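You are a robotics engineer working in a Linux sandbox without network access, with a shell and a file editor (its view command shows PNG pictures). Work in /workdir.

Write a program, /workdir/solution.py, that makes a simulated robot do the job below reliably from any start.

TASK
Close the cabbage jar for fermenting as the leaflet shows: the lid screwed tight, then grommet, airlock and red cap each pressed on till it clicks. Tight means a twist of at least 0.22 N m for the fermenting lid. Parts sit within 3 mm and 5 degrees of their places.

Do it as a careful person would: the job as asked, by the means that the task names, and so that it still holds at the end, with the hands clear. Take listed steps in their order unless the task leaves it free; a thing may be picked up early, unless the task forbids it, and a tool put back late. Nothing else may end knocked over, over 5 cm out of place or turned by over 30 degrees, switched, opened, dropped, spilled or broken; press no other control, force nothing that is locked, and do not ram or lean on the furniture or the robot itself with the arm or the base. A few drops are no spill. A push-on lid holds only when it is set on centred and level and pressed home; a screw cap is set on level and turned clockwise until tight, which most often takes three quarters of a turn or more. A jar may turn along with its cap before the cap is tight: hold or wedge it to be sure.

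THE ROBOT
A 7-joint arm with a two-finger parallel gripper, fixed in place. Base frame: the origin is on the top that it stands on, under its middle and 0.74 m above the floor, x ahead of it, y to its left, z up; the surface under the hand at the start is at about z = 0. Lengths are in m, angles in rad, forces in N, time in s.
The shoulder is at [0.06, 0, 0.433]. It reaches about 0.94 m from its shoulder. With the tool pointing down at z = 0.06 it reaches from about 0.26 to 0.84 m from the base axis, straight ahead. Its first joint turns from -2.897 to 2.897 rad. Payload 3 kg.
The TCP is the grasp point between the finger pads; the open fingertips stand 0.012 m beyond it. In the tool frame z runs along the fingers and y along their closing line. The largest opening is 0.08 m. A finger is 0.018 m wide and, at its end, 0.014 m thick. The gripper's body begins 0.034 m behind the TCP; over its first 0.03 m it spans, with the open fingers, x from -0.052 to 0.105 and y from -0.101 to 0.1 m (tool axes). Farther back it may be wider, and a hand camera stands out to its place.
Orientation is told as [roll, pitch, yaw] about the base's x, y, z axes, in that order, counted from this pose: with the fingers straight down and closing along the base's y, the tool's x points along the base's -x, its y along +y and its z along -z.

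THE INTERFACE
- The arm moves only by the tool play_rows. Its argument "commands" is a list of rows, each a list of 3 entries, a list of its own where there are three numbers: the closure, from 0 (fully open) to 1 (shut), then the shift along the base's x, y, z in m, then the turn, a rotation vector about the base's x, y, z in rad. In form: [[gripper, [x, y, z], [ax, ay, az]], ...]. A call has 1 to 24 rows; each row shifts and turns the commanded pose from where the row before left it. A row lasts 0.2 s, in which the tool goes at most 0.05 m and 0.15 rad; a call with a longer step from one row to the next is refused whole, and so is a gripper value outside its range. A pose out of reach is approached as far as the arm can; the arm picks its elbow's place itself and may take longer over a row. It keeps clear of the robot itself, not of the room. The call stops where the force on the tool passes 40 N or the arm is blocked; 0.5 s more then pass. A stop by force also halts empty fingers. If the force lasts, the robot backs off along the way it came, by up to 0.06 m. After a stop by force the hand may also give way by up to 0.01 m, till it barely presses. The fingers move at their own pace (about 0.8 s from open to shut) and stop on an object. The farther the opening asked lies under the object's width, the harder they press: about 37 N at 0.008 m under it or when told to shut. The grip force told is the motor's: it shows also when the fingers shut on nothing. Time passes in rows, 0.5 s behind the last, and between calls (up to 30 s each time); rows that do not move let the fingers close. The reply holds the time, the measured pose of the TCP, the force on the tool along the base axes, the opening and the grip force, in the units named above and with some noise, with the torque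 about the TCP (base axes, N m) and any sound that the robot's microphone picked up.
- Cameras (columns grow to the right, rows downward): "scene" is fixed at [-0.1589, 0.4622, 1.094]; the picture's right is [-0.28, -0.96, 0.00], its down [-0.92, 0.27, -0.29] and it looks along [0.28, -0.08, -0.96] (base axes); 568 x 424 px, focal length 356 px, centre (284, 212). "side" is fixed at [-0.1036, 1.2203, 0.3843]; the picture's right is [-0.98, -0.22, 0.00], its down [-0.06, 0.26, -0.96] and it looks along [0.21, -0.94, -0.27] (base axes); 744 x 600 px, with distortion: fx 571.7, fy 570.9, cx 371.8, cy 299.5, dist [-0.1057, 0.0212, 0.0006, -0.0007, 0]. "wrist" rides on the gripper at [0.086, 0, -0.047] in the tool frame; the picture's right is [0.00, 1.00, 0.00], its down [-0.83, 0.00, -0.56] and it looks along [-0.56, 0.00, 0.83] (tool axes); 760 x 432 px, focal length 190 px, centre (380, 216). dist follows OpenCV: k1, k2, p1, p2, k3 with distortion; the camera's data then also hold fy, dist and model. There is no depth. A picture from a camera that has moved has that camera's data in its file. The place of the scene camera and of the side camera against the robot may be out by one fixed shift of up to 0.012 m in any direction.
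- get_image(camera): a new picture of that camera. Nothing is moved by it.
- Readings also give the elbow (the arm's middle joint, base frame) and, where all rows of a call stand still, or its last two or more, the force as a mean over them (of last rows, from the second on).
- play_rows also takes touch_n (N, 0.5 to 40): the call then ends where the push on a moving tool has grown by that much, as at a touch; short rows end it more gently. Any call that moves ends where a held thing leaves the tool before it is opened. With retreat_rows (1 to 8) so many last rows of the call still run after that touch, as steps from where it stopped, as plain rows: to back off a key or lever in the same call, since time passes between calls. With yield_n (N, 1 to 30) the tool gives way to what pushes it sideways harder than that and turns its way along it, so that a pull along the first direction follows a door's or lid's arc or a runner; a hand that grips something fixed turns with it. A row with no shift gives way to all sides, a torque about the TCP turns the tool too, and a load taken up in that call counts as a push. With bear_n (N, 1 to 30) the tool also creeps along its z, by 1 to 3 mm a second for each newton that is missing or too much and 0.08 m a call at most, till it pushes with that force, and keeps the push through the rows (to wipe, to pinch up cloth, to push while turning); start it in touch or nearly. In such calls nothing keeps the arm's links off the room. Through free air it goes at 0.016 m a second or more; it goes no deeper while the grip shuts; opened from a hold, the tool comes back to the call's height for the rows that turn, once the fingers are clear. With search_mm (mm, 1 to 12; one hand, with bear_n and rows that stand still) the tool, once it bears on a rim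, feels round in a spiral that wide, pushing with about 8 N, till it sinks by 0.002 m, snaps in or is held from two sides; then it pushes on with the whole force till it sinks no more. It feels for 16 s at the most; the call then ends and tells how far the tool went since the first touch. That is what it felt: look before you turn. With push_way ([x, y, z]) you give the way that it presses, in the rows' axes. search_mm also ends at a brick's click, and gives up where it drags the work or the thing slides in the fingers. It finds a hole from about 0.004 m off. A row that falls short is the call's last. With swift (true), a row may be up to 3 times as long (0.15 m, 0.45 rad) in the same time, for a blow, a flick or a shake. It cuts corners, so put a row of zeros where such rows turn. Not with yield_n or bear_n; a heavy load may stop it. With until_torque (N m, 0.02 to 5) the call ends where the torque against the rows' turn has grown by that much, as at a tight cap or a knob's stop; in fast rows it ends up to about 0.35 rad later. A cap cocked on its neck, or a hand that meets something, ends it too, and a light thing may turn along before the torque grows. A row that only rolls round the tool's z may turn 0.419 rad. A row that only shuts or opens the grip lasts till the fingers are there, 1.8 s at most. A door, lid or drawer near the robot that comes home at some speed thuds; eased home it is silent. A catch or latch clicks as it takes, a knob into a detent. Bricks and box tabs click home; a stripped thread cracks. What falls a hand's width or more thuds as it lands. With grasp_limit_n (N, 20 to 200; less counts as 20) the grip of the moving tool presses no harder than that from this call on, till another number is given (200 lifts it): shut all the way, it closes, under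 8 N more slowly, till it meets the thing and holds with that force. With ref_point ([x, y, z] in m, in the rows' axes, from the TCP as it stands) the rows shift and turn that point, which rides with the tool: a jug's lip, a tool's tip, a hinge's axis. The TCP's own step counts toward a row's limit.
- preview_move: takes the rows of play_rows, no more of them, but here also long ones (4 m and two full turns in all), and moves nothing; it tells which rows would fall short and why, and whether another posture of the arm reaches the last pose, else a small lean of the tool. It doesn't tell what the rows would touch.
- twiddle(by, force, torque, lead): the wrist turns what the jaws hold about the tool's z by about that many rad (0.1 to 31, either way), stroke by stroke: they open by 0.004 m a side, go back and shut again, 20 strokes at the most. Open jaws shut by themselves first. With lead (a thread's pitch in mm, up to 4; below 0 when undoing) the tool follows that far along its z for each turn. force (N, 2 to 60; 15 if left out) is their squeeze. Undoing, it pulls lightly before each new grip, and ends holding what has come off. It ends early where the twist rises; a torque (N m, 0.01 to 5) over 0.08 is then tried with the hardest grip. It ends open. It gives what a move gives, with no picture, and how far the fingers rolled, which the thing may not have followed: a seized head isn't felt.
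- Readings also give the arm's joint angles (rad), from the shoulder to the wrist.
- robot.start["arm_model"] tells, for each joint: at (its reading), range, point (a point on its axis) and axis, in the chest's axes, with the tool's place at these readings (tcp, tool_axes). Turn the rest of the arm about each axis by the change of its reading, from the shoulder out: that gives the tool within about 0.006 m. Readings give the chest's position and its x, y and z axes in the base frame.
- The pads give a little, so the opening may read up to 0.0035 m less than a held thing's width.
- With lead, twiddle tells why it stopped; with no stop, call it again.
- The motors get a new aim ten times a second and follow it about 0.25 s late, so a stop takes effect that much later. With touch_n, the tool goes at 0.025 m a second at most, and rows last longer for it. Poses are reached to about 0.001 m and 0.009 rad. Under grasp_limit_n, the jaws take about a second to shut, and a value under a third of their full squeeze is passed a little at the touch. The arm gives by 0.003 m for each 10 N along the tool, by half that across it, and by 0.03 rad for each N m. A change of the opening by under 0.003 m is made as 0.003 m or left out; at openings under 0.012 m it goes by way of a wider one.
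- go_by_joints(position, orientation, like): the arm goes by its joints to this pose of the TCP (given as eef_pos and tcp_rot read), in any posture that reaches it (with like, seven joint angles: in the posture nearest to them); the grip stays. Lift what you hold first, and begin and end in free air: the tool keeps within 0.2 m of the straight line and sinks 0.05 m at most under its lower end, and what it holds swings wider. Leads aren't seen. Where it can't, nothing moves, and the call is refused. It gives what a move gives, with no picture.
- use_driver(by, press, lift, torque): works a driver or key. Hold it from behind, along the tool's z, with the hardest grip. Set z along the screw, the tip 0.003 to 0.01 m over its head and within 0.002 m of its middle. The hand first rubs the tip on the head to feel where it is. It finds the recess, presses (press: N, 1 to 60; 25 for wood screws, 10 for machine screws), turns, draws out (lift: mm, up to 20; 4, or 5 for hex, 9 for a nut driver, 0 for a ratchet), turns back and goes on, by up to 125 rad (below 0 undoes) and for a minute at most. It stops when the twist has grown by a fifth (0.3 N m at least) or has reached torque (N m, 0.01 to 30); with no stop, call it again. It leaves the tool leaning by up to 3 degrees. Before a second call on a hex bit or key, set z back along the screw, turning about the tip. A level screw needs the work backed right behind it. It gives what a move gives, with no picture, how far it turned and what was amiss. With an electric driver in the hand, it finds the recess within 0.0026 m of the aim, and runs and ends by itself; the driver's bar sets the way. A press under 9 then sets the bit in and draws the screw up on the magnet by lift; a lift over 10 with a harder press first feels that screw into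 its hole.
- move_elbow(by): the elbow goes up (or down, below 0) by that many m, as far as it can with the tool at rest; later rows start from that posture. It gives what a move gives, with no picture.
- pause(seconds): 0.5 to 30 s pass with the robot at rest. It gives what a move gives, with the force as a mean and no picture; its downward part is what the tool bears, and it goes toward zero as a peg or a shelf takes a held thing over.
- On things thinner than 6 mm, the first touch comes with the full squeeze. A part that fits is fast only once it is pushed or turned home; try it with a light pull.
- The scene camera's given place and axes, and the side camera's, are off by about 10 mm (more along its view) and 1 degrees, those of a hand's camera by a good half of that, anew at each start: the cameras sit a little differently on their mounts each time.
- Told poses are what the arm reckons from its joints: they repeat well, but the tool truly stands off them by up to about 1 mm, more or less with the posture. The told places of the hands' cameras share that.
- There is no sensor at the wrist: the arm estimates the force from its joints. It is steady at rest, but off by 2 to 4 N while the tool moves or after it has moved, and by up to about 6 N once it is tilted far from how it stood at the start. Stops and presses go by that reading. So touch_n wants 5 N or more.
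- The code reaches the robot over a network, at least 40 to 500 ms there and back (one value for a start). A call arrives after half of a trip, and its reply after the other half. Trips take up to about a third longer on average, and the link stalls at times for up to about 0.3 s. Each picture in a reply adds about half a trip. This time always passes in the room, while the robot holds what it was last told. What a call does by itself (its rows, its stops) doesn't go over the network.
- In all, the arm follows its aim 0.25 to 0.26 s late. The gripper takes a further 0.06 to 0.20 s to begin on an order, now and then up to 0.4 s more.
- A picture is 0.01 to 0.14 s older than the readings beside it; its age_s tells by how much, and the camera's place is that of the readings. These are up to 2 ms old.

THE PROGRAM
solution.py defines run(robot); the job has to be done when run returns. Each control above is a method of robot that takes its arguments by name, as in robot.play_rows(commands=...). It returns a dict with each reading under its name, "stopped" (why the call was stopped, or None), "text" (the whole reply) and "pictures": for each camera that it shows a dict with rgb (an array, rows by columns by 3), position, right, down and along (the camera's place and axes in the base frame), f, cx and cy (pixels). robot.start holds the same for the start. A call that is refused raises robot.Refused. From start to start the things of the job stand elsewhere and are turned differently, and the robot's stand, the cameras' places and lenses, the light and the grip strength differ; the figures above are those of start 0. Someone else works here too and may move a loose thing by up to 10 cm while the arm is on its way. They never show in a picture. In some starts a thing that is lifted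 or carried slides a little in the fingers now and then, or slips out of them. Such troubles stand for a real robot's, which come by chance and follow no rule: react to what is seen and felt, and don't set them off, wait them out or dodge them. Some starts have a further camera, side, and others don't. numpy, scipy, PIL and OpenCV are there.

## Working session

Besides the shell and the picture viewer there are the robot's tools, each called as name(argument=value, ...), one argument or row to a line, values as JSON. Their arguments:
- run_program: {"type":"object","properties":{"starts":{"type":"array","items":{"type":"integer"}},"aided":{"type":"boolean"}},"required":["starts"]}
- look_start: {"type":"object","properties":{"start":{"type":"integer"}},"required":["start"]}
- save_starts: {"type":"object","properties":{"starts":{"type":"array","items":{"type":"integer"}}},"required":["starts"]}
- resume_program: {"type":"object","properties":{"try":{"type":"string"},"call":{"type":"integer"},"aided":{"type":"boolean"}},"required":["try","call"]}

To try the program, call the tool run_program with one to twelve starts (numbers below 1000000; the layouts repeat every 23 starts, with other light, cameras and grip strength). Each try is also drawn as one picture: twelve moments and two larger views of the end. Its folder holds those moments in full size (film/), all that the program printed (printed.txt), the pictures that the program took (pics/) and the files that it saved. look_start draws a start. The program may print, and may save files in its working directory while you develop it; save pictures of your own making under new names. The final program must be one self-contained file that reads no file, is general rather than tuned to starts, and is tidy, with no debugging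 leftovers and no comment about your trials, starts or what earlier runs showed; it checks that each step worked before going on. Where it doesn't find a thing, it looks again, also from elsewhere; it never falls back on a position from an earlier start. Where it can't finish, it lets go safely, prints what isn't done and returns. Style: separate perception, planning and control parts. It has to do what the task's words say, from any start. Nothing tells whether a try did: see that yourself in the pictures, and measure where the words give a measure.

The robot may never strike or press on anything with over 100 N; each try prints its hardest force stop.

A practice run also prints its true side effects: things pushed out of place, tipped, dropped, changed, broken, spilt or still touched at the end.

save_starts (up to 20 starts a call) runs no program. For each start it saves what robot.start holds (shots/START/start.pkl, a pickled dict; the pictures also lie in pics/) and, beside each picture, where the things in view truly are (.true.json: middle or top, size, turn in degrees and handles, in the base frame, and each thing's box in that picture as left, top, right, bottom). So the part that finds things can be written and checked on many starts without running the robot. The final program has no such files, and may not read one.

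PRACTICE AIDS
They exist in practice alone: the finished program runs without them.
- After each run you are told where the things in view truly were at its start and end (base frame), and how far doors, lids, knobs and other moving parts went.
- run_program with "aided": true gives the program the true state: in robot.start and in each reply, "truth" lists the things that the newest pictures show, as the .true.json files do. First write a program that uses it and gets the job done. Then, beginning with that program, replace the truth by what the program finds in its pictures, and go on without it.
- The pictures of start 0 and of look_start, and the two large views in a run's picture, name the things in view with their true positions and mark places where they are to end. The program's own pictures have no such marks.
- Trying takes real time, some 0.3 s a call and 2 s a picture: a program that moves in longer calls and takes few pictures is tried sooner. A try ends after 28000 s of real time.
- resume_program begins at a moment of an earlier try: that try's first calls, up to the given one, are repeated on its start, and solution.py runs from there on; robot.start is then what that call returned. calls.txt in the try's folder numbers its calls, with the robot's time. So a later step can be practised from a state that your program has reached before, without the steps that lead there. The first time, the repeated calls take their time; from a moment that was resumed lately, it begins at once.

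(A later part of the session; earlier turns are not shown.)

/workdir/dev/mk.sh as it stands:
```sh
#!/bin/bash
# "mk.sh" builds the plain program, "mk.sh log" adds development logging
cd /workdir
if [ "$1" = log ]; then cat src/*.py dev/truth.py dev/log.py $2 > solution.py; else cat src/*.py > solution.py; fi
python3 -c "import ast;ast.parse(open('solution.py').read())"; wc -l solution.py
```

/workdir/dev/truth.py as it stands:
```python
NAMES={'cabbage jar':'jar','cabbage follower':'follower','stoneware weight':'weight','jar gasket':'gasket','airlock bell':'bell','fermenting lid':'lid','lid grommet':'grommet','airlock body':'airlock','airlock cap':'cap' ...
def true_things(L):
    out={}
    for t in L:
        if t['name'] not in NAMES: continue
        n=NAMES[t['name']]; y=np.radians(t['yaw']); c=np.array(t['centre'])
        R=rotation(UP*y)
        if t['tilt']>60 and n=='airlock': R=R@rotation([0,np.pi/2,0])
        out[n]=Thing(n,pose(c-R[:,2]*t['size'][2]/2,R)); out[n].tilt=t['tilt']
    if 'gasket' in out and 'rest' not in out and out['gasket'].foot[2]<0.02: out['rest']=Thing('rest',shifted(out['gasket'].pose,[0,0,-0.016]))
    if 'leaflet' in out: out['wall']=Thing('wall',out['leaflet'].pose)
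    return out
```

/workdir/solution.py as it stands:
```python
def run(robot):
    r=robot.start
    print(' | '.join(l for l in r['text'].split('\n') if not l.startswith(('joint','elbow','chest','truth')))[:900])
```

```bash
cd /workdir; cat src/c_kin.py src/c_plan.py
```

```text
# =============================================================================
# Planning
# =============================================================================

class Kinematics:
    """The arm's chain of joints and a cover of spheres for its links."""

    MARGINS = np.array([0.045, 0.045, 0.045, 0.015, 0.045, 0.045, 0.045])  # kept from the joints' limits

    def __init__(self, start):
        model = start["arm_model"]
        chest = pose(start["chest position"], Rotation.from_matrix(np.array(start["chest axes"]).T).as_matrix())
        self.reference = np.array(model["at"])
        self.low, self.high = np.array(model["range"]).T
        self.points = transform(chest, model["point"])
        self.axes = unit(np.array(model["axis"]) @ chest[:3, :3].T)
        self.tool = chest @ pose(model["tcp"], Rotation.from_matrix(np.array(model["tool_axes"]).T).as_matrix())
        self.shoulder = self.points[0]
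        self.cross = np.array([np.cross(np.eye(3), axis) for axis in self.axes])
        self.cover = self._cover_links()

    def _cover_links(self):
        """Spheres (link, centre, radius) around elbow, forearm and wrist."""
        elbow, wrist, tcp = self.points[3], self.points[4], self.tool[:3, 3]
        across_elbow, forearm, across_wrist, along_tool = self.axes[3:]
        spheres = [(3, elbow + s * across_elbow, 0.065) for s in (-0.05, 0.05)]
        spheres += [(4, wrist - s * forearm, 0.062) for s in (0.22, 0.28, 0.34)]
        spheres += [(4, wrist - s * forearm + 0.08 * across_wrist, 0.048) for s in (0, 0.05, 0.10, 0.15)]
        spheres += [(5, wrist + s * across_wrist, 0.055) for s in (0, 0.04)]
        spheres += [(5, tcp - s * along_tool, 0.052) for s in (0.17, 0.21, 0.25)]
        links, centres, radii = zip(*spheres)
        return np.array(links), np.array(centres), np.array(radii)

    def links(self, joints):
        """For each row of joint angles, how each link has moved from the reference posture."""
        change = np.atleast_2d(joints) - self.reference
        sine, versine = np.sin(change)[..., None, None], 1 - np.cos(change)[..., None, None]
        steps = np.tile(np.eye(4), change.shape + (1, 1))
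        steps[..., :3, :3] += sine * self.cross + versine * (self.cross @ self.cross)
        steps[..., :3, 3] = self.points - np.einsum("njab,jb->nja", steps[..., :3, :3], self.points)
        for joint in range(1, 7):
            steps[:, joint] = steps[:, joint - 1] @ steps[:, joint]
        return steps

    def forward(self, joints):
        return self.links(joints)[:, 6] @ self.tool

    def link_spheres(self, joints):
        index, centres, radii = self.cover
        moved = self.links(joints)[:, index]
        return np.einsum("nsab,sb->nsa", moved[..., :3, :3], centres) + moved[..., :3, 3], radii

    def solve(self, goals, seeds, rounds=40, settle=0.0, upright=True):
        """Joint angles for many tool poses at once, and how far each one misses (m).

        With settle, the arm's spare freedom keeps it off its limits and, if upright, its elbow up.
        """
        goals = np.reshape(goals, (-1, 4, 4))
        low, high = self.low + self.MARGINS, self.high - self.MARGINS
        joints = np.clip(np.broadcast_to(seeds, (len(goals), 7)), low, high)
        for round_ in range(rounds + 1):
            links = self.links(joints)
            tools = links[:, 6] @ self.tool
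            turn = rotation_vector(goals[:, :3, :3] @ tools[:, :3, :3].transpose(0, 2, 1))
            error = np.c_[goals[:, :3, 3] - tools[:, :3, 3], 0.25 * turn]
            miss = np.linalg.norm(error, axis=1)
            if round_ == rounds or (not settle and miss.max() < 1e-5):
                return joints, miss
            axes = np.einsum("njab,jb->nja", links[..., :3, :3], self.axes)
            points = np.einsum("njab,jb->nja", links[..., :3, :3], self.points) + links[..., :3, 3]
            jacobian = np.concatenate([np.cross(axes, tools[:, None, :3, 3] - points), 0.25 * axes], 2)
            wish = np.zeros_like(joints)
            if settle and round_ < rounds - 6:
                if upright:
                    wish[:, 2] = -joints[:, 2]
                    wish[:, 4] = -0.2 * joints[:, 4]
                wish += 3 * (np.maximum(low + 0.25 - joints, 0) - np.maximum(joints - high + 0.25, 0))
                wish *= settle
            step = self._step(jacobian, error, wish, miss)
            free = ~(((joints <= low) & (step < 0)) | ((joints >= high) & (step > 0)))
            if not free.all():
                step = self._step(jacobian * free[..., None], error, wish * free, miss)
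            step *= np.minimum(1, 0.4 / np.maximum(np.abs(step).max(1, keepdims=True), 1e-9))
            joints = np.clip(joints + step, low, high)

    @staticmethod
    def _step(jacobian, error, wish, miss):
        damping = (1e-5 + 0.03 * miss)[:, None, None] * np.eye(6)
        rest = error - np.einsum("nje,nj->ne", jacobian, wish)
        weights = np.linalg.solve(jacobian.transpose(0, 2, 1) @ jacobian + damping, rest[..., None])
        return wish + (jacobian @ weights)[..., 0]

    def natural(self, goals):
        """Elbow-up joint angles for many tool poses, and how far each one misses."""
        goals = np.reshape(goals, (-1, 4, 4))
        wrists = goals[:, :3, 3] - 0.2 * goals[:, :3, 2] - self.shoulder
        seeds = np.tile([0.0, 0.3, 0.0, 2.1, 0.0, 0.74, 0.0], (len(goals), 1))
        seeds[:, 0] = np.arctan2(wrists[:, 1], wrists[:, 0])
        seeded = self.forward(seeds)
        for seed, start, goal in zip(seeds, seeded, goals):
            left = (turn_onto(start[:3, 2], goal[:3, 2]) @ start[:3, :3]).T @ goal[:3, :3]
            middle = (self.low[6] + self.high[6]) / 2
            seed[6] = middle + (np.arctan2(left[1, 0], left[0, 0]) - middle + np.pi) % (2 * np.pi) - np.pi
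        return self.solve(goals, seeds, settle=0.3)

    def slack(self, joints):
        """How far the joint nearest to a limit is from it."""
        return np.minimum(joints - self.low, self.high - joints).min(-1)


def hand_spheres():
    """Rows of x, y, z, radius that cover the gripper's body, the camera and the flange."""
    spheres = [(x, y, -0.044, 0.010) for x in (-0.011, 0.011) for y in np.linspace(-0.093, 0.093, 13)]
    spheres += [(0, y, -0.070, 0.030) for y in np.linspace(-0.074, 0.074, 7)]
    spheres += [(x, y, -0.092, 0.018) for x in (-0.015, 0.015) for y in np.linspace(-0.087, 0.087, 7)]
    spheres += [(-0.042, y, z, 0.013) for y in (-0.011, 0.011) for z in (-0.054, -0.077)]
    spheres += [(0.092, 0, -0.057, 0.020), (0.068, 0, -0.073, 0.012), (0.047, 0, -0.085, 0.012)]
    spheres += [(0, y, -0.122, 0.026) for y in (-0.076, 0.076)] + [(0, 0, -0.125, 0.048)]
    return np.array(spheres)


def finger_spheres(openings):
    """For each opening, rows of x, y, z, radius that cover both fingers."""
    spheres = [(x, 0.007, z, 0.007) for x in (-0.003, 0.003) for z in (0.005, -0.005)]
    spheres += [(0, 0.014, -0.017, 0.012), (0, 0.017, -0.028, 0.012)]
    spheres += [(x, y, 0.011, 0.001) for x in (-0.008, 0.008) for y in (0.001, 0.013)]
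    finger = spheres + np.reshape(openings, (-1, 1, 1)) * (0, 0.5, 0, 0)
    return np.hstack([finger, finger * (1, -1, 1, 1)])


def lowest_point(tool, spheres):
    return float((transform(tool, spheres[:, :3])[:, 2] - spheres[:, 3]).min())


def part_spheres(name):
    """Small spheres along the rims of a round part, in its own axes."""
    spheres = []
    for _, outer, bottom, top in TUBES[name]:
        size = min(0.004, (top - bottom) / 2)
        for height in np.linspace(bottom + size, top - size, 1 + int((top - bottom) / 0.012)):
            ring = circle(outer - size, height, int(np.clip(outer / 0.003, 4, 24)))
            spheres.append(np.c_[ring, np.full(len(ring), size)])
    return np.vstack(spheres)


@dataclass(eq=False)
class Move:
    """A tool pose to work at, entered straight down from `rise` above it."""
    tool: np.ndarray
    opening: float
    rise: float = 0.0
    cost: float = 0.0
    hold: object = None
    entry_joints: np.ndarray = None

    @property
    def entry(self):
        return shifted(self.tool, UP * self.rise)


class Planner:
    """Finds postures and paths that keep clear of the things on the table and of the stand."""

    LEAST_ROOM = 0.003
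    TRANSIT_ROOM, DROOP_ROOM = 0.025, 0.05  # the latter for the gasket, which may hang lower than it was seen
    # Changes of the seven joints that lead from the usual posture to one with the wrist swung round,
    # and to one with the elbow swung out, which reaches nearer to the shoulder.
    WRIST_SWINGS = [(0, 0, 0, 0, roll, 0.6, -roll) for roll in (-2.6, -1.8, 1.8, 2.6)]
    ELBOW_SWINGS = [(-1.1 * side, -0.5, 1.4 * side, -0.1, 1.1 * side, 0.4, -0.75 * side) for side in (-1, 1)]

    def __init__(self, kinematics, things):
        self.arm = kinematics
        self.things = things
        self.body = hand_spheres()
        self.bumps = []  # tool poses on the way to which the hand met something unseen

    def supposing(self, thing):
        """A planner for the same table with one thing placed anew."""
        return Planner(self.arm, {**self.things, thing.name: thing})

    def distance(self, points, skip=()):
        things = [thing for name, thing in self.things.items() if name not in skip]
        return np.min([stand_distance(points)] + [thing_distance(points, thing) for thing in things], axis=0)

    def _sweep(self, tools, spheres, skip=(), table_weight=1.0):
        centres = spheres[..., :3] @ tools[:, :3, :3].transpose(0, 2, 1) + tools[:, None, :3, 3]
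        shoulder = np.linalg.norm(centres - self.arm.shoulder, axis=-1) - SHOULDER_RADIUS
        around = np.minimum(self.distance(centres, skip), shoulder) - spheres[..., 3]
        return np.minimum(around, table_weight * (centres[..., 2] - spheres[..., 3])).min(1)

    def _tool_room(self, tools, openings, touching=()):
        """Free room around the hand. At work, the fingers may come near the table and what they touch."""
        fingers = self._sweep(tools, finger_spheres(openings), touching, 4.0 if touching else 1.0)
        return np.minimum(self._sweep(tools, self.body, table_weight=1.5), fingers * (2 if touching else 1))

    def _link_room(self, joints):
        centres, radii = self.arm.link_spheres(joints)
        return (np.minimum(self.distance(centres), centres[..., 2]) - radii).min(1)

    def carry_room(self, tools, opening, held):
        """Free room around the hand and what it holds."""
        room = self._tool_room(tools, opening)
        if held is None:
            return room
        load = part_spheres(held.name)
        load[:, :3] = transform(held.pose, load[:, :3])
        return np.minimum(room, self._sweep(tools, load))

    def _transit_room(self, joints, opening, held):
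        return np.minimum(self.carry_room(self.arm.forward(joints), opening, held), self._link_room(joints))

    def rank(self, moves, touching=(), swing=False):
        """The moves that the arm can make, the cheapest first, each with its posture."""
        moves, room = np.array(moves, object), np.full(len(moves), np.inf)
        for share in (0, 0.25, 0.5, 1):
            if len(moves):
                tools = np.array([shifted(move.tool, UP * share * move.rise) for move in moves])
                room = np.minimum(room, self._tool_room(tools, [move.opening for move in moves], touching))
                moves, room = moves[room >= self.LEAST_ROOM], room[room >= self.LEAST_ROOM]
        if not len(moves):
            return []
        tools = [move.tool for move in moves]
        usual, miss = self.arm.natural(tools)
        ranked = self._feasible(moves, room, usual, miss)
        too_near = not ranked and usual[:, 3].max() > self.arm.high[3] - 0.06
        for change in self.WRIST_SWINGS * swing + self.ELBOW_SWINGS * bool(too_near):
            joints, miss = self.arm.solve(tools, usual + change, settle=0.1, upright=False)
            ranked += self._feasible(moves, room, joints, miss, surcharge=1.0)
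        for move, bump in product(ranked, self.bumps):
            shift, turn = pose_gap(move.tool, bump)
            move.cost += 5 * np.exp(-shift @ shift / 0.06 ** 2 - turn @ turn / 0.8 ** 2)
        return sorted(ranked, key=lambda move: move.cost)

    def _feasible(self, moves, room, joints, miss, surcharge=0.0):
        """The moves that these postures serve, each charged for being cramped, stretched or near a joint's limit."""
        raised, raised_miss = self.arm.solve([move.entry for move in moves], joints, rounds=15)
        room = np.minimum(room, np.minimum(self._link_room(joints), self._link_room(raised)) - 0.005)
        slack = np.minimum(self.arm.slack(joints), self.arm.slack(raised))
        stretch = np.maximum(1.0 - np.minimum(joints[:, 3], raised[:, 3]), 0)
        costs = (3 * np.maximum(1 - room / 0.018, 0) ** 2 + 2 * np.maximum(1 - slack / 0.25, 0) ** 2 + 3 * stretch
                 + 0.3 * np.abs(joints[:, 2]) + 0.15 * np.abs(joints[:, 4]) + surcharge)
        good = (np.maximum(miss, raised_miss) < 3e-4) & (room >= self.LEAST_ROOM)
        good &= np.abs(raised - joints).max(1) < 0.7
        return [replace(move, cost=move.cost + cost, entry_joints=posture)
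                for move, cost, posture in zip(moves[good], costs[good], raised[good])]

    def route(self, start, goal, opening, held=None, variant=0):
        """Postures that lead from one posture to another with room to spare, or None; each variant differs."""
        ends = np.array([start, goal])
        end_room = self._transit_room(ends, opening, held)
        end_room = np.minimum(0.7 * end_room, end_room - 0.001)
        ample = self.DROOP_ROOM if held and held.name == "gasket" and variant < 2 else self.TRANSIT_ROOM

        def clear(a, b):
            postures = np.linspace(a, b, 4 + int(np.abs(b - a).max() / 0.025))
            away = np.linalg.norm(postures[:, None] - ends, axis=2)
            wanted = np.minimum((end_room + 0.035 * away).min(1), ample)
            return all((self._transit_room(postures[i::4], opening, held) >= wanted[i::4]).all() for i in range(4))

        tools = self.arm.forward(ends)
        outward = (tools[:, :3, 3] - self.arm.shoulder) * (1, 1, 0)
        pulls = {0: (0, 0.5, 1), 1: (1,)}.get(variant, ())
        for pull, height in product(pulls, np.arange(0.08, 0.5, 0.04)):
            steps = pull * (EASY_REACH * unit(outward) - outward) + np.outer((height - tools[:, 2, 3]).clip(0), UP)
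            raised = self.arm.solve([shifted(tool, step) for tool, step in zip(tools, steps)], ends)[0]
            path = [start, *raised[np.linalg.norm(steps, axis=1) > 0.002], goal]
            if all(clear(a, b) for a, b in pairwise(path)):
                return path[1:]
        return self._explore(start, goal, clear, np.random.default_rng(variant))

    def _explore(self, start, goal, clear, random):
        """Grows a tree of clear paths from each end until the two meet."""
        trees = [[[start]], [[goal]]]
        for round_ in range(400):
            grown, other = trees[round_ % 2], trees[1 - round_ % 2]
            aim = start + random.uniform() * (goal - start) + random.normal((0, -0.3, 0, -0.3, 0, 0, 0), 0.5)
            aim = aim.clip(self.arm.low + 0.1, self.arm.high - 0.1)
            branch = min(grown, key=lambda path: np.linalg.norm(path[-1] - aim))
            tip = branch[-1] + (aim - branch[-1]) * min(1, 0.6 / np.linalg.norm(aim - branch[-1]))
            if clear(branch[-1], tip):
                grown.append(branch + [tip])
                across = min(other, key=lambda path: np.linalg.norm(path[-1] - tip))
                if clear(tip, across[-1]):
                    path = grown[-1] + across[::-1]
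                    return self._shortened(path[::-1] if round_ % 2 else path, clear)
        return None

    def _shortened(self, path, clear):
        """The postures of a path after its first, without those that can be left out."""
        if len(path) == 1:
            return []
        farthest = next(index for index in range(len(path) - 1, 0, -1) if index == 1 or clear(path[0], path[index]))
        return [path[farthest]] + self._shortened(path[farthest:], clear)
```

```bash
cd /workdir; cat src/c_tasks.py src/c_views.py; cat dev/log.py
```

```text
@dataclass(frozen=True)
class Handling:
    """How a part is handled."""
    width: float      # across the grip
    squeeze: float    # how far the jaws are asked to go under that; soft and thin parts are held gently
    tips: float       # height of the fingertips over the part's lower end
    rest: float       # height of that end over the table on the jar, before it is screwed or pressed on
    fall: float = 0   # how far above that it is let go, where the fingers cannot follow it

    @property
    def let_go(self):
        return self.rest + self.fall


HANDLING = {
    "follower": Handling(0.0155, 0.02, 0.025, 0.092),
    "weight": Handling(0.040, 0.02, 0.017, 0.0975),
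    "gasket": Handling(0.007, 0.02, -0.005, 0.130, fall=0.028),
    "lid": Handling(0.038, 0.02, 0.025, 0.140),
    "grommet": Handling(0.025, 0.007, 0.009, 0.163),
    "airlock": Handling(0.036, 0.003, 0.056, 0.163),
    "bell": Handling(0.021, 0.003, 0.026, 0.190, fall=0.028),
    "cap": Handling(0.042, 0.003, 0.003, 0.233, fall=0.0025),
}
# The push fits, and the opening with which the fingertips press each of them home.
PRESSED = {"grommet": 0.012, "airlock": 0.022, "cap": 0.0}
GASKET_MIDLINE = 0.0685
FINGERTIP, HALF_FINGER = 0.012, 0.009
SPARE, NARROW_SPARE = 0.020, 0.012
PICK_RISE = 0.07
EASY_COST, DETOUR_COST = 2.0, 1.0


def leaning_tool(position, azimuth, lean=0.0):
    """The tool pointing down, its camera behind it when facing the azimuth; lean swings the fingers forward."""
    return pose(position, rotation(UP * azimuth) @ rotation([0, -lean, 0]) @ TOOL_DOWN)


@dataclass(eq=False)
class Hold:
    """A way to hold a part: the tool's pose in the part's axes and the width between the pads."""
    tool: np.ndarray
    width: float


def holds_from_above(thing, leans):
    """Holds on an upright part by its sides, or on the gasket by its wall."""
    name, holds = thing.name, {}
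    tips = max(HANDLING[name].tips, 0.001 - thing.foot[2])
    for lean in np.radians(leans):
        height = tips + 0.006 * np.cos(lean) + HALF_FINGER * abs(np.sin(lean))
        for side in (-GASKET_MIDLINE, GASKET_MIDLINE) if name == "gasket" else (0,):
            tool = leaning_tool([0, side, height], 0, lean) @ pose(UP * (0.006 - FINGERTIP))
            holds[Hold(tool, HANDLING[name].width)] = 2 * abs(lean)
    return holds


def holds_across(name, leans, shares, depth, skew=0.0):
    """Holds across a lying part, with the fingertips so deep beyond its axis."""
    width = HANDLING[name].width / np.cos(skew) + 2 * HALF_FINGER * abs(np.tan(skew))
    return {Hold(pose(UP * share * length_of(name), rotation([skew, 0, 0]))
                 @ leaning_tool((0, 0, 0), 0, side * lean) @ pose(UP * (depth - FINGERTIP)), width): 2 * abs(skew)
            for lean in np.radians(leans) for share in shares for side in (-1, 1)}


def holds_lengthwise():
    """Holds on the lying airlock by the two ends of its cup, above the stem."""
    _, _, bottom, top = TUBES["airlock"][1]
    return {Hold(pose([-0.020, 0, (bottom + top) / 2], [[0, 0, 1], [side, 0, 0], [0, side, 0]]), top - bottom): 0.5
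            for side in (-1, 1)}


def working_holds(thing):
    """Holds, each with a cost, that are exact enough to put a part on the jar."""
    if stands_upright(thing) or thing.name not in ("airlock", "bell"):
        return holds_from_above(thing, [0, -8, 8, -15, 15, -25, 25, -35, 35, -45, 45])
    depth = min(FINGERTIP, 0.6 * radius_of(thing.name))
    shares = [0.64, 0.74, 0.84] if thing.name == "airlock" else [1.0]
    return holds_across(thing.name, [40, 50, 60, 70, 80, 90], shares, depth)


def resting_pose(thing, hold):
    """How a fetched part is to rest over the origin: upright if it stood, else lying with the hand above it."""
    x, y, _ = hold.tool[:3, 2]
    return pose() if stands_upright(thing) else spun(lying(thing.name, 0), -np.arctan2(y, x))


def release_pose(thing, hold):
    """The cost and pose of letting a part go with the hand clear of the table: as it is to rest, raised or tipped."""
    options = []
    for tip in (0,) if stands_upright(thing) else (0, 0.1, 0.2, 0.3):
        tipped = pose(axes=rotation([0, tip, 0])) @ resting_pose(thing, hold)
        bottom, tool = min(hull_of(Thing(thing.name, tipped))[:, 2].min(), 0), tipped @ hold.tool
        depth = min(bottom, lowest_point(tool, finger_spheres(hold.width)[0]) - 0.001,
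                    lowest_point(tool, hand_spheres()) - 0.0025)
        options.append((3 * tip + 300 * (bottom - depth), shifted(tipped, -UP * depth)))
    return min(options, key=lambda option: option[0])


def fetching_holds(thing):
    """Holds, each with a cost, that only serve to fetch a part from an awkward place."""
    if stands_upright(thing):
        return holds_from_above(thing, range(-55, 56, 5))
    if tilt_of(thing.pose) > 2.1:
        return {hold: release_pose(thing, hold)[0] for hold in holds_across(thing.name, range(110, 166, 5), [0], 0.006)}
    holds = holds_lengthwise() if thing.name == "airlock" else {}
    for skew in np.radians([0, -15, 15, -30, 30]):
        holds |= holds_across(thing.name, [45, 60, 75, 90, 105, 120, 135], [0.45, 0.64, 0.82], 0.005, skew)
    return holds


def moves_with(holds, place, rise, spare=SPARE, roll=0.4):
    """Moves at which a held part has a given place, turned any way about its axis; the hand may roll so far."""
    moves = []
    for angle in np.radians(np.arange(0, 360, 10)):
        turned = spun(place, angle)
        for hold, cost in holds.items():
            tool = turned @ hold.tool
            if tool[2, 2] < 0.2 and abs(tool[2, 1]) < roll:
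                moves.append(Move(tool, min(hold.width + spare, 0.08), rise, cost + 3 * abs(tool[2, 1]), hold))
    return moves


def stacked_before(name):
    return ["jar"] + ORDER[:ORDER.index(name)]


def place_on_jar(things, name, height):
    """A part upright at a height over the jar; the weight goes by the follower's post."""
    x, y, _ = things["follower" if name == "weight" else "jar"].foot
    return Thing(name, pose([x, y, height]))


def is_down(thing):
    """Whether a part is level and as low as it gets when it rests in its place."""
    highest = HANDLING[thing.name].rest + (0.008 if thing.name in INSIDE else 0.004)
    return tilt_of(thing.pose) < 0.14 and SEAT[thing.name] - 0.010 < thing.foot[2] < highest


def hover_height(name):
    """The height from which a held part is aimed a last time at its place on the jar."""
    top = max(SEAT.get(below, 0) + length_of(below) for below in stacked_before(name))
    return max(top + 0.008, HANDLING[name].let_go + 0.011)


def plan_settings(planner, name, holds):
    """Ranked moves that bring a held part to its place on the jar; the gasket, which may droop, comes in high."""
    placed = place_on_jar(planner.things, name, HANDLING[name].let_go)
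    rise = hover_height(name) + (0.055 if name == "gasket" else 0.014) - placed.foot[2]
    moves = moves_with(holds, placed.pose, rise, roll=0.7)
    return planner.supposing(placed).rank(moves, stacked_before(name) + [name])


def onward_costs(planner, thing):
    """What the setting on the jar costs with each working hold that allows one."""
    return {move.hold: move.cost for move in reversed(plan_settings(planner, thing.name, working_holds(thing)))}


def plan_grips(planner, thing, fetched):
    """Ranked grips on a part, and whether they lead straight to the jar rather than to a free spot."""
    direct = planner.rank(moves_with(onward_costs(planner, thing), thing.pose, PICK_RISE), [thing.name])
    if direct and (fetched or direct[0].cost < EASY_COST):
        return direct, True
    moves = moves_with(fetching_holds(thing), thing.pose, PICK_RISE, NARROW_SPARE)
    fetching = planner.rank(moves, [thing.name])
    if not fetching or fetching[0].cost > 2 * EASY_COST:
        fetching = planner.rank(moves, [thing.name], swing=True)
    if direct and (not fetching or direct[0].cost < fetching[0].cost + DETOUR_COST):
        return direct, True
    return fetching, False


def plan_lift(planner, tool, opening, held):
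    """Tool poses that lift a part: straight up, or with a step aside where something overhangs it."""
    def column(aside):
        return np.array([shifted(tool, aside + UP * rise) for rise in np.linspace(0.025, PICK_RISE, 7)])

    straight = column(0)
    if planner.carry_room(straight, opening, held).min() > 0.002:
        return [straight[-1]]
    best = max(map(column, circle(0.03, 0, 16)), key=lambda tools: planner.carry_room(tools, opening, held).min())
    return [straight[0], best[0], best[-1]]


def free_spots(planner, thing, known_table):
    """Roomy points in easy reach, between points that are known to be on the table."""
    outline = cv2.convexHull(np.array(known_table)[:, :2].astype(np.float32))
    points = Grid((0.3, 0), 0.6, 0.02).points(0).reshape(-1, 3)
    points = points[[cv2.pointPolygonTest(outline, (float(x), float(y)), False) > 0 for x, y, _ in points]]
    low = planner.distance(points + UP * 0.01) - np.hypot(*(hull_of(thing) - thing.middle)[:, :2].T).max()
    reach = np.linalg.norm((points - planner.arm.shoulder)[:, :2], axis=1)
    high = planner.distance(points + UP * 0.1)
    worth = np.minimum(low, 0.04) + np.minimum(high, 0.14) - 0.25 * np.abs(reach - EASY_REACH)
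    spots = []
    for index in np.argsort(-worth):
        if low[index] > 0.012 and all(np.linalg.norm(points[index] - spot) > 0.06 for spot in spots):
            spots.append(points[index])
    return spots[:8]


def plan_set_down(planner, thing, hold, known_table):
    """Ranked moves that set a fetched part down where it is easily taken anew."""
    rested = Thing(thing.name, resting_pose(thing, hold))
    onward, release, found = onward_costs(planner, rested), release_pose(thing, hold)[1], []
    for spot in free_spots(planner, rested, known_table):
        places = [pose(spot, rotation(UP * angle)) @ release for angle in np.radians(np.arange(0, 360, 20))]
        moves = [Move(place @ hold.tool, min(hold.width + NARROW_SPARE, 0.08), PICK_RISE) for place in places]
        for move in planner.rank(moves, [thing.name])[:3 if stands_upright(thing) else None]:
            there = Thing(thing.name, move.tool @ inverse(release @ hold.tool) @ rested.pose)
            regrips = planner.supposing(there).rank(moves_with(onward, there.pose, PICK_RISE), [thing.name])
            found.append(replace(move, cost=move.cost + (regrips[0].cost if regrips else 10 * EASY_COST)))
        if found and min(move.cost for move in found) < EASY_COST / 2:
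            break
    return sorted(found, key=lambda move: move.cost)


def bearing_of(point):
    return float(np.arctan2(point[1], point[0]))


def plan_view(planner, bearing, reach, height, yaw, lean, opening):
    """Ranked moves to look from about a given place; higher or nearer ones serve where that is not free."""
    places = [(heading(bearing) * (reach + pull * (EASY_REACH - reach)) + UP * (height + higher), 10 * higher + pull)
              for higher in (0, 0.04, 0.08, 0.14) for pull in (0, 0.5, 1)]
    return planner.rank([Move(leaning_tool(place, bearing + np.radians(yaw), np.radians(lean)), opening, cost=cost)
                         for place, cost in places])


def plan_panorama(planner, first_bearing, opening):
    """Views from high up all round the front of the robot, beginning on the side where the hand is."""
    bearings = np.radians([-80, -40, 0, 40, 80]) * (1 if first_bearing < 0 else -1)
    return [plan_view(planner, bearing, 0.42, 0.42, 0, -22, opening) for bearing in bearings]


def plan_overview(planner, bearing, opening):
    """Views in many directions over the table, which show how the camera sits on the hand."""
    stations = [(0.5, -100, -20), (0.5, -50, 0), (0.55, 0, -30), (0.5, 50, 0), (0.5, 100, -20), (0.42, 0, 10)]
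    return [plan_view(planner, bearing, reach, 0.34, yaw, lean, opening) for reach, yaw, lean in stations]


def plan_close_views(planner, point, height, yaws, opening):
    """Views down on a point from several sides."""
    reach = np.clip(np.hypot(*point[:2]), 0.36, 0.7)
    return [plan_view(planner, bearing_of(point), reach, height, yaw, -12, opening) for yaw in yaws]


def plan_end_view(planner, thing, opening):
    """Ranked moves to look at either end of a lying part."""
    return planner.rank([Move(leaning_tool(thing.middle + UP * height, bearing_of(end * thing.axis), lean), opening,
                              cost=20 * height - 2 * lean)
                         for end in (-1, 1) for height in (0.04, 0.05, 0.07) for lean in (0.15, 0.3, 0.45, 0.6)])


def plan_over(planner, thing, height, opening):
    """Ranked moves of the upright tool onto a part's axis, with the fingertips so high over its lower end."""
    place = thing.foot + thing.axis * (height + FINGERTIP)
    moves = [Move(leaning_tool(place, azimuth), opening, 0.03) for azimuth in np.radians(np.arange(0, 360, 10))]
    return planner.rank(moves, [thing.name])


# ---- development logging ----
import pickle as _pickle
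_T={}; _n=[0,0]; _rec=[]
def _log(*a): print(*a,flush=True)
def _pic(self):
    self.hold(2); o=self._listen(self.robot.get_image(camera='wrist')); _n[0]+=1; _T.clear()
    for t in o.get('truth',[]): _T[NAMES.get(t['name'])]=t
    if o.get('heard'): _log('   HEARD in picture',o['heard'])
    return o['pictures']['wrist']
Arm.picture=_pic
_no=Arm._note
def _note(self,r):
    _n[1]+=1
    if r.get('heard'): _log('   HEARD',r['heard'],'t',r['clock'],r['eef_pos'],r['contact_force'])
    if r['stopped']: _log('   stop t',r['clock'],r['eef_pos'],r['contact_force'],r['stopped'][:70])
    return _no(self,r)
Arm._note=_note
_sw=Arm.swing
def _swing(self,j,t):
    ok=_sw(self,j,t)
    if not ok: _log('   REFUSED',np.round(self.joints,2),np.round(j,2))
    elif np.abs(self.joints-j).max()>0.6: _log('   posture off',np.round(self.joints-j,2))
    return ok
Arm.swing=_swing
def _err(t):
    u=_T.get(t.name)
    return 'tilt %.0f'%np.degrees(tilt_of(t.pose)) if not u else 'err %s tilt %.0f/%d'%(np.round((t.middle-u['centre'])*1000,1),np.degrees(tilt_of(t.pose)),u['tilt'])
def _trace(cls,name):
    g=getattr(cls,name)
    def w(self,*a):
        _log(name,*[x for x in a if isinstance(x,str)],'t',self.arm.reply['clock'],np.round(self.arm.tool[:3,3],4))
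        return g(self,*a)
    setattr(cls,name,w)
for _k in ('take','set_down','let_go','set_on_jar','inspect','screw_lid','press_home','reseat','find_again','withdraw','recover','find_jar_again'): _trace(Job,_k)
_su=Workplace.survey
def _survey(self):
    _su(self); _log('survey',_n[0],'pics',np.round(self.camera.correction[:3,3]*1000,1),np.round(np.degrees(rotation_vector(self.camera.correction[:3,:3])),2),sorted(set(LOOKS)-set(self.things)))
    _n.append(1)
    _pickle.dump((self.camera.correction,{k:t.pose for k,t in self.things.items()}),open('state.pkl','wb'))
Workplace.survey=_survey
_fi=find
def find(views,name,*a,**k):
    on=len(_n)>2
    if on: _n.append(1)
    t=_fi(views,name,*a,**k)
    if on: _n.pop()
    if on or t is None: _log('  find',name,t and (np.round(t.middle,3),_err(t)))
    return t
_ff=find_fallen
def find_fallen(views,name,*a):
    _n.append(1); t=_ff(views,name,*a); _n.pop()
    _log('  pic',_n[0],'fallen',name,t and (np.round(t.middle,3),_err(t)))
    return t
_rs=unevenness
def unevenness(v,t):
    c=_rs(v,t); _log('  pic',v.n,'rim %.2f'%c); return c
_rw=right_way_round
def right_way_round(v,t):
    t=_rw(v,t); _log('  right way',_err(t)); return t
_ts=shows_blue
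def shows_blue(v,p):
    c=_ts(v,p); _log('  pic',_n[0],'blue at %.3f'%p[2],c); return c
_ho=Arm.hold
def _hold(self,rows=1,**o):
    r=_ho(self,rows,**o)
    if o: _log('   bear',o,self.reply['eef_pos'],self.reply['contact_force'])
    return r
Arm.hold=_hold
_lo=Workplace.look
def _look(self):
    v=_lo(self); v.n=_n[0]; return v
Workplace.look=_look
_fit=fit
def fit(views,things,freedom,others=(),reach=0.005,jointly=False,camera_freedom=NO_FREEDOM):
    out=_fit(views,things,freedom,others,reach,jointly,camera_freedom)
    if len(_n)==3:
        c=views[0].camera
        _rec.append(dict(views=[(v.n,v.opening) for v in views],things=[(t.name,t.pose) for t in things],others=[(t.name,t.pose) for t in others],freedom=freedom,reach=reach,jointly=jointly,truth=dict(_T),out=[t.pose for t in out[0]],conf=out[1]))
        _pickle.dump((c.lens,c.told_mount,c.correction,_rec),open('fits.pkl','wb'))
        if jointly: _log('  pic',_n[0],'stack','+'.join(t.name for t in things),'conf',out[1].round(2),'moved',np.round((out[0][0].middle-things[0].middle)*1000,1),_err(out[0][0]))
    return out
_bf=best_fit
def best_fit(views,starts,freedom,others,reach,**k):
    t,c=_bf(views,starts,freedom,others,reach,**k)
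    if len(_n)==3: _log('  pic',_n[0],'fit',t.name,len(starts),'conf %.2f'%c,'moved',np.round((t.middle-starts[0].middle)*1000,1),_err(t),'w %.4f'%views[0].opening)
    return t,c
_ex=Planner._explore
def _explore(self,*a):
    p=_ex(self,*a); _log('   RRT',p and [np.round(self.arm.forward(j)[0][:3,3],2).tolist() for j in p]); return p
Planner._explore=_explore
_pl=plan_lift
def plan_lift(*a):
    p=_pl(*a)
    if len(p)>1: _log('   ASIDE',np.round(p[1][:3,3]-p[0][:3,3],3))
    return p
_pr=Arm.press
def _press(self,most):
    pl=Arm.play; rows=[]; z=self.tool[2,3]; out=unit(self.tool[:3,3]*(1,1,0)); side=np.cross(UP,out)
    def play(s,steps,**o):
        r=pl(s,steps,**o); F=s.force; rows.append('%.1f(%+.0f,%+.0f,%.0f)'%((z-s.tool[2,3])*1000,F@out,F@side,F[2])); return r
    Arm.play=play
    try: _pr(self,most)
    finally: Arm.play=pl; _log('   press',' '.join(rows),'catches',self.catches)
Arm.press=_press
_run=run
def run(robot):
    try: _run(robot)
    finally: print('pics',_n[0],'calls',_n[1]); print(' '*1900+'.')
```

```bash
cd /workdir; dev/mk.sh log; cat dev/sum.py; cat dev/probe_mend.py; cat /tmp/probe_head.py
```

```text
2142 solution.py
import sys,glob,re
for d in sorted(glob.glob(f'/workdir/runs/{sys.argv[1]}_start*'),key=lambda x:int(x.split('start')[1])):
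    t=open(d+'/printed.txt').read().splitlines()
    print(d.split('/')[-1], '|', ' | '.join(l.strip()[:70] for l in t if re.match(r'(\w+: |Stopped|The jar|Traceback|\w*Error|pics|reseat)',l) or 'REFUSED' in l or 'RRT' in l or 'ASIDE' in l or 'its limit' in l or 'thud' in l or 'crack' in l or 'pop' in l))

_n.append(1)
def run(robot):
    now=robot.start
    class R:
        def __getattr__(s,k): return getattr(robot,k)
    r=R(); r.start=_pickle.load(open('/workdir/shots/70/start.pkl','rb'))
    job=Job(r); job.arm.reply=now; job.arm.closure=1-job.arm.opening/0.08
    corr,th=_pickle.load(open('/workdir/runs/062_start70/state.pkl','rb'))
    job.place.camera.correction=corr
    for k,p in th.items():
        if k not in ORDER and not k.startswith(('clutter','stranger')): job.things[k]=Thing(k,p)
    print(list(th))
    job.place.known_table=[p[:3,3] for k,p in th.items() if k!='wall']
    for k in ['jar']+ORDER: job.things[k]=Thing(k,pose([0.3838,0.2533,SEAT.get(k,0)]))
    job.done=ORDER[:-1]; job.arm.catches=1
    job.arm.lift(0.028)
    try:
        try: job.inspect('cap')
        except Setback as s: print('cap:',s); job.recover('cap')
        job.assemble('cap'); print('closed',job.arm.catches)
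    except Setback as s: print('Stopped',s)
    job.withdraw(); print(' '*1900+'.')
_no=Arm._note
def _note(self,r):
    if r.get('heard'): print('   HEARD',r['heard'],r['clock'],r['eef_pos'],r['contact_force'])
    return _no(self,r)
Arm._note=_note
_pr=Arm.press
def _press(self,most):
    pl=Arm.play; rows=[]; z=self.tool[2,3]
    def play(s,steps,**o):
        r=pl(s,steps,**o); F=s.force; rows.append('%.1f(%.0f)'%((z-s.tool[2,3])*1000,F[2])); return r
    Arm.play=play
    try: _pr(self,most)
    finally: Arm.play=pl; print('   press from %.4f'%z,' '.join(rows))
Arm.press=_press
def run(robot):
    arm=Arm(robot); Z=np.zeros(3)
    def T():
        o=robot.get_image(camera='wrist'); return {NAMES.get(t['name']):t for t in o['truth']}
    def z():
        t=T(); return {k:(t[k]['centre'],t[k]['tilt'],t[k]['yaw']) for k in ('cap','airlock','grommet','lid') if k in t}
    R=arm.tool[:3,:3]; c=np.array([0.3838,0.2535,0])
    def goto(h): g=pose(c+UP*h,R); arm.line(g,step=0.004); arm.settle(g)
    def press():
        goto(0.27); arm.open_to(0); goto(0.265); arm.feel_down(pose(c+UP*0.25,R)); arm.press(30); arm.lift(0.015); arm.open_to(0.054)
    def pull(h):
        arm.open_to(0.054); goto(0.248); arm.grip(0.042,0.003); arm.hold(3); f0=arm.force; rows=[]
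        for i in range(h):
            arm.play([(UP*0.001,Z),(Z,Z),(Z,Z)]); rows.append('%.1f(%.1f)'%(arm.tool[2,3]*1000-248,(arm.force-f0)[2]))
            if (arm.force-f0)[2]<-5: break
        print('  pull',' '.join(rows)); print('  up',z())
        arm.feel_down(pose(c+UP*0.2485,R)); arm.open_to(0.054); arm.lift(0.02); print('  let go',z())
```

run_program(
  starts=[202,209,200,208],
  aided=true,
)

```text
start 202: the program ran to its end; ended at 1097 s after 647 calls; force stops 1, the hardest at 40 N; side effects: none; picture: runs/074_start202/film.png
truly, at the start (base frame, m): cabbage jar middle [0.353, -0.09, 0.075], turned 144.0 degrees; cabbage follower middle [0.565, 0.129, 0.023], turned -103.0 degrees; stoneware weight middle [0.473, 0.311, 0.014], turned -81.0 degrees; jar gasket middle [0.691, -0.084, 0.018], turned -166.0 degrees; airlock bell middle [0.028, -0.218, 0.018], turned -110.0 degrees; fermenting lid middle [0.281, -0.303, 0.019], turned 110.0 degrees; lid grommet middle [0.459, -0.227, 0.009], turned 1.0 degrees; airlock body middle [0.326, 0.128, 0.018], turned 148.0 degrees; airlock cap middle [0.067, -0.322, 0.006], turned -3.0 degrees; gasket rest middle [0.691, -0.084, 0.008], turned -166.0 degrees; airlock block middle [0.177, -0.191, 0.012], turned -135.0 degrees
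truly, at the end (base frame, m): cabbage jar middle [0.353, -0.09, 0.075], turned 143.0 degrees; cabbage follower middle [0.352, -0.091, 0.115], turned -135.0 degrees; stoneware weight middle [0.353, -0.092, 0.111], turned -143.0 degrees; jar gasket middle [0.353, -0.09, 0.132], turned 91.0 degrees; airlock bell middle [0.03, -0.145, 0.018], turned -116.0 degrees; fermenting lid middle [0.353, -0.09, 0.153], turned -41.0 degrees; lid grommet middle [0.353, -0.09, 0.171], turned 2.0 degrees; airlock body middle [0.353, -0.09, 0.201], turned -22.0 degrees; airlock cap middle [0.067, -0.322, 0.006], turned -3.0 degrees; airlock block middle [0.177, -0.191, 0.012], turned -135.0 degrees; sauerkraut leaflet middle [0.399, -0.51, 0.133], turned -130.0 degrees
492  0.1096]
find_again bell t 1037.1 [ 0.0294 -0.1496  0.1586]
  pic 94 fallen bell (array([ 0.03 , -0.145,  0.018]), 'err [-0.2 -0.1 -0.5] tilt 0/0')
  pic 97 fallen bell (array([ 0.031, -0.145,  0.018]), 'err [ 1.4 -0.3 -0.5] tilt 0/0')
  pic 96 rim 0.00
  right way err [ 1.4 -0.3 -0.5] tilt 0/0
take bell t 1073.1 [ 0.0728 -0.3525  0.0773]
  pic 98 fit bell 1 conf 0.79 moved [-0.1  0.3  0. ] err [ 1.3  0.  -0.5] tilt 0/0 w 0.0410
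bell: the hand does not get there
Stopped: the bell did not get to its place. Not done: bell, cap.
withdraw t 1089.9 [ 0.0305 -0.1494  0.1088]
pics 98 calls 549
                                                                                                                                                                                                                                                                                                                                                                                                                                                                                                                                                                                                                                                                                                                                                                                                                                                                                                                                                                                                                                                                                                                                                                                                                                                                                                                                                                                                                                                                                                                                                                                                                                                                                                                                                                                                                                                                                                                                                                            .

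start 209: the program ran to its end; ended at 1131 s after 602 calls; force stops 0; side effects: none; picture: runs/074_start209/film.png
truly, at the start (base frame, m): cabbage jar middle [0.416, -0.09, 0.075], turned 156.0 degrees; cabbage follower middle [0.578, 0.126, 0.023], turned 92.0 degrees; stoneware weight middle [0.196, 0.075, 0.014], turned -142.0 degrees; jar gasket middle [0.34, 0.185, 0.018], turned -61.0 degrees; airlock bell middle [0.699, -0.471, 0.018], turned 60.0 degrees; fermenting lid middle [0.714, -0.143, 0.019], turned -30.0 degrees; lid grommet middle [0.67, -0.371, 0.009], turned 143.0 degrees; airlock body middle [0.829, -0.305, 0.018], turned -45.0 degrees; airlock cap middle [0.621, -0.052, 0.006], turned -153.0 degrees; gasket rest middle [0.34, 0.185, 0.008], turned -61.0 degrees
truly, at the end (base frame, m): cabbage jar middle [0.415, -0.09, 0.075], turned 153.0 degrees; cabbage follower middle [0.415, -0.09, 0.115], turned -101.0 degrees; stoneware weight middle [0.415, -0.089, 0.111], turned 3.0 degrees; jar gasket middle [0.414, -0.089, 0.132], turned 177.0 degrees; airlock bell middle [0.414, -0.089, 0.208], turned -84.0 degrees; fermenting lid middle [0.415, -0.09, 0.153], turned -128.0 degrees; lid grommet middle [0.415, -0.09, 0.171], turned -60.0 degrees; airlock body middle [0.415, -0.09, 0.201], turned -18.0 degrees; airlock cap middle [0.415, -0.09, 0.237], turned 57.0 degrees
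cap t 1081.1 [ 0.4144 -0.0893  0.2795]
  pic 86 fit cap 1 conf 0.83 moved [ 0.9  0.1 -2.2] err [-0.8  0.5 -2.2] tilt 0/0 w 0.0799
press_home cap t 1094.3 [ 0.4133 -0.0897  0.3047]
   stop t 1104.8 [0.4141, -0.0898, 0.2564] [0.0, -0.5, 2.5] stopped in row 8: the force on the tool changed by as much as was aske
   HEARD snap t 1115.3 [0.4133, -0.0898, 0.2551] [-0.8, 2.0, 12.4]
   press -0.1(-0,+0,1) 0.0(+0,+1,3) 0.2(+0,+1,6) 0.2(+1,+1,6) 0.4(+1,+1,8) 0.5(-0,+0,10) 1.3(-1,+2,12) 1.2(-1,+0,6) 0.4(+1,-0,2) catches 3
The jar is closed.
withdraw t 1120.6 [ 0.4134 -0.0897  0.2871]
pics 86 calls 516
                                                                                                                                                                                                                                                                                                                                                                                                                                                                                                                                                                                                                                                                                                                                                                                                                                                                                                                                                                                                                                                                                                                                                                                                                                                                                                                                                                                                                                                                                                                                                                                                                                                                                                                                                                                                                                                                          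                                                                                                  .

start 200: the program ran to its end; ended at 1139 s after 607 calls; force stops 0; side effects: none; picture: runs/074_start200/film.png
truly, at the start (base frame, m): cabbage jar middle [0.343, -0.195, 0.075], turned -14.0 degrees; cabbage follower middle [0.261, 0.049, 0.023], turned -170.0 degrees; stoneware weight middle [0.204, 0.201, 0.014], turned 27.0 degrees; jar gasket middle [0.545, 0.02, 0.018], turned -124.0 degrees; airlock bell middle [0.24, -0.548, 0.018], turned 114.0 degrees; fermenting lid middle [0.32, -0.435, 0.019], turned 101.0 degrees; lid grommet middle [0.208, -0.247, 0.009], turned 110.0 degrees; airlock body middle [0.187, -0.56, 0.018], turned 2.0 degrees; airlock cap middle [0.489, -0.538, 0.006], turned -121.0 degrees; gasket rest middle [0.545, 0.02, 0.008], turned -124.0 degrees
truly, at the end (base frame, m): cabbage jar middle [0.343, -0.195, 0.075], turned -15.0 degrees; cabbage follower middle [0.343, -0.195, 0.115], turned 125.0 degrees; stoneware weight middle [0.343, -0.195, 0.111], turned 176.0 degrees; jar gasket middle [0.343, -0.195, 0.132], turned -153.0 degrees; airlock bell middle [0.343, -0.196, 0.208], turned 147.0 degrees; fermenting lid middle [0.343, -0.195, 0.153], turned -60.0 degrees; lid grommet middle [0.343, -0.195, 0.171], turned 162.0 degrees; airlock body middle [0.343, -0.195, 0.201], turned 12.0 degrees; airlock cap middle [0.342, -0.195, 0.239], turned 73.0 degrees
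  pic 92 stack airlock conf [0.68] moved [-0.1  0.3  0. ] err [ 0.2 -0.6  1. ] tilt 0/0
let_go t 1100.8 [ 0.3428 -0.1939  0.2513]
inspect cap t 1104.2 [ 0.3427 -0.1945  0.2792]
  pic 94 fit cap 1 conf 0.81 moved [-0.4 -0.1 -1.1] err [ 0.7 -0.7 -1.1] tilt 2/0 w 0.0797
press_home cap t 1115.4 [ 0.343  -0.1955  0.3052]
   HEARD snap t 1128.1 [0.3437, -0.1951, 0.2566] [-0.6, -1.0, 2.7]
   stop t 1128.1 [0.3437, -0.1951, 0.2566] [-0.6, -1.0, 2.7] stopped in row 6: the force on the tool changed by as much as was aske
The jar is closed.
withdraw t 1130.2 [ 0.3432 -0.1955  0.2868]
pics 94 calls 513
                                                                                                                                                                                                                                                                                                                                                                                                                                                                                                                                                                                                                                                                                                                                                                                                                                                                                                                                                                                                                                                                                                                                                                                                                                                                                                                                                                                                                                                                                                                                                                                                                                                                                                                                                                                                                                                                          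                                                                                                  .

start 208: the program ran to its end; ended at 1030 s after 496 calls; force stops 0; side effects: none; picture: runs/074_start208/film.png
truly, at the start (base frame, m): cabbage jar middle [0.383, 0.254, 0.075], turned 30.0 degrees; cabbage follower middle [0.68, 0.282, 0.023], turned -153.0 degrees; stoneware weight middle [0.711, 0.522, 0.014], turned -83.0 degrees; jar gasket middle [0.768, 0.095, 0.018], turned -128.0 degrees; airlock bell middle [0.329, -0.219, 0.018], turned -61.0 degrees; fermenting lid middle [0.497, -0.05, 0.019], turned -173.0 degrees; lid grommet middle [0.301, -0.158, 0.009], turned 38.0 degrees; airlock body middle [0.575, 0.158, 0.018], turned -15.0 degrees; airlock cap middle [0.427, -0.173, 0.006], turned -139.0 degrees; sauerkraut leaflet middle [0.516, -0.338, 0.133], turned -137.0 degrees; airlock block middle [0.318, 0.021, 0.012], turned -135.0 degrees
truly, at the end (base frame, m): cabbage jar middle [0.382, 0.253, 0.075], turned 27.0 degrees; cabbage follower middle [0.383, 0.253, 0.115], turned 150.0 degrees; stoneware weight middle [0.383, 0.253, 0.111], turned 101.0 degrees; jar gasket middle [0.382, 0.251, 0.132], turned 118.0 degrees; airlock bell middle [0.383, 0.254, 0.208], turned 1.0 degrees; fermenting lid middle [0.382, 0.253, 0.153], turned 123.0 degrees; lid grommet middle [0.382, 0.253, 0.171], turned 109.0 degrees; airlock body middle [0.382, 0.253, 0.201], turned 33.0 degrees; airlock cap middle [0.382, 0.253, 0.239], turned -9.0 degrees; airlock block middle [0.318, 0.021, 0.012], turned -135.0 degrees
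0.5] tilt 0/0 w 0.0409
  pic 66 stack airlock conf [0.61] moved [-0.  -0.3  0. ] err [-0.2 -0.3  1. ] tilt 0/0
let_go t 972.6 [0.3814 0.2541 0.2504]
inspect cap t 976.3 [0.3812 0.2538 0.2778]
  pic 68 fit cap 1 conf 0.71 moved [ 0.2 -0.2 -0.3] err [ 0.  -0.5 -0.3] tilt 4/0 w 0.0798
press_home cap t 992.8 [0.3821 0.2526 0.3051]
   HEARD snap t 1011.7 [0.382, 0.2527, 0.2566] [0.4, 0.3, 2.2]
   stop t 1011.7 [0.382, 0.2527, 0.2566] [0.4, 0.3, 2.2] stopped in row 9: the force on the tool changed by as much as was aske
The jar is closed.
withdraw t 1013.9 [0.3816 0.2524 0.286 ]
pics 68 calls 428
                                                                                                                                                                                                                                                                                                                                                                                                                                                                                                                                                                                                                                                                                                                                                                                                                                                                                                                                                                                                                                                                                                                                                                                                                                                                                                                                                                                                                                                                                                                                                                                                                                                                                                                                                                                                                                                                          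                                                                                                  .
```

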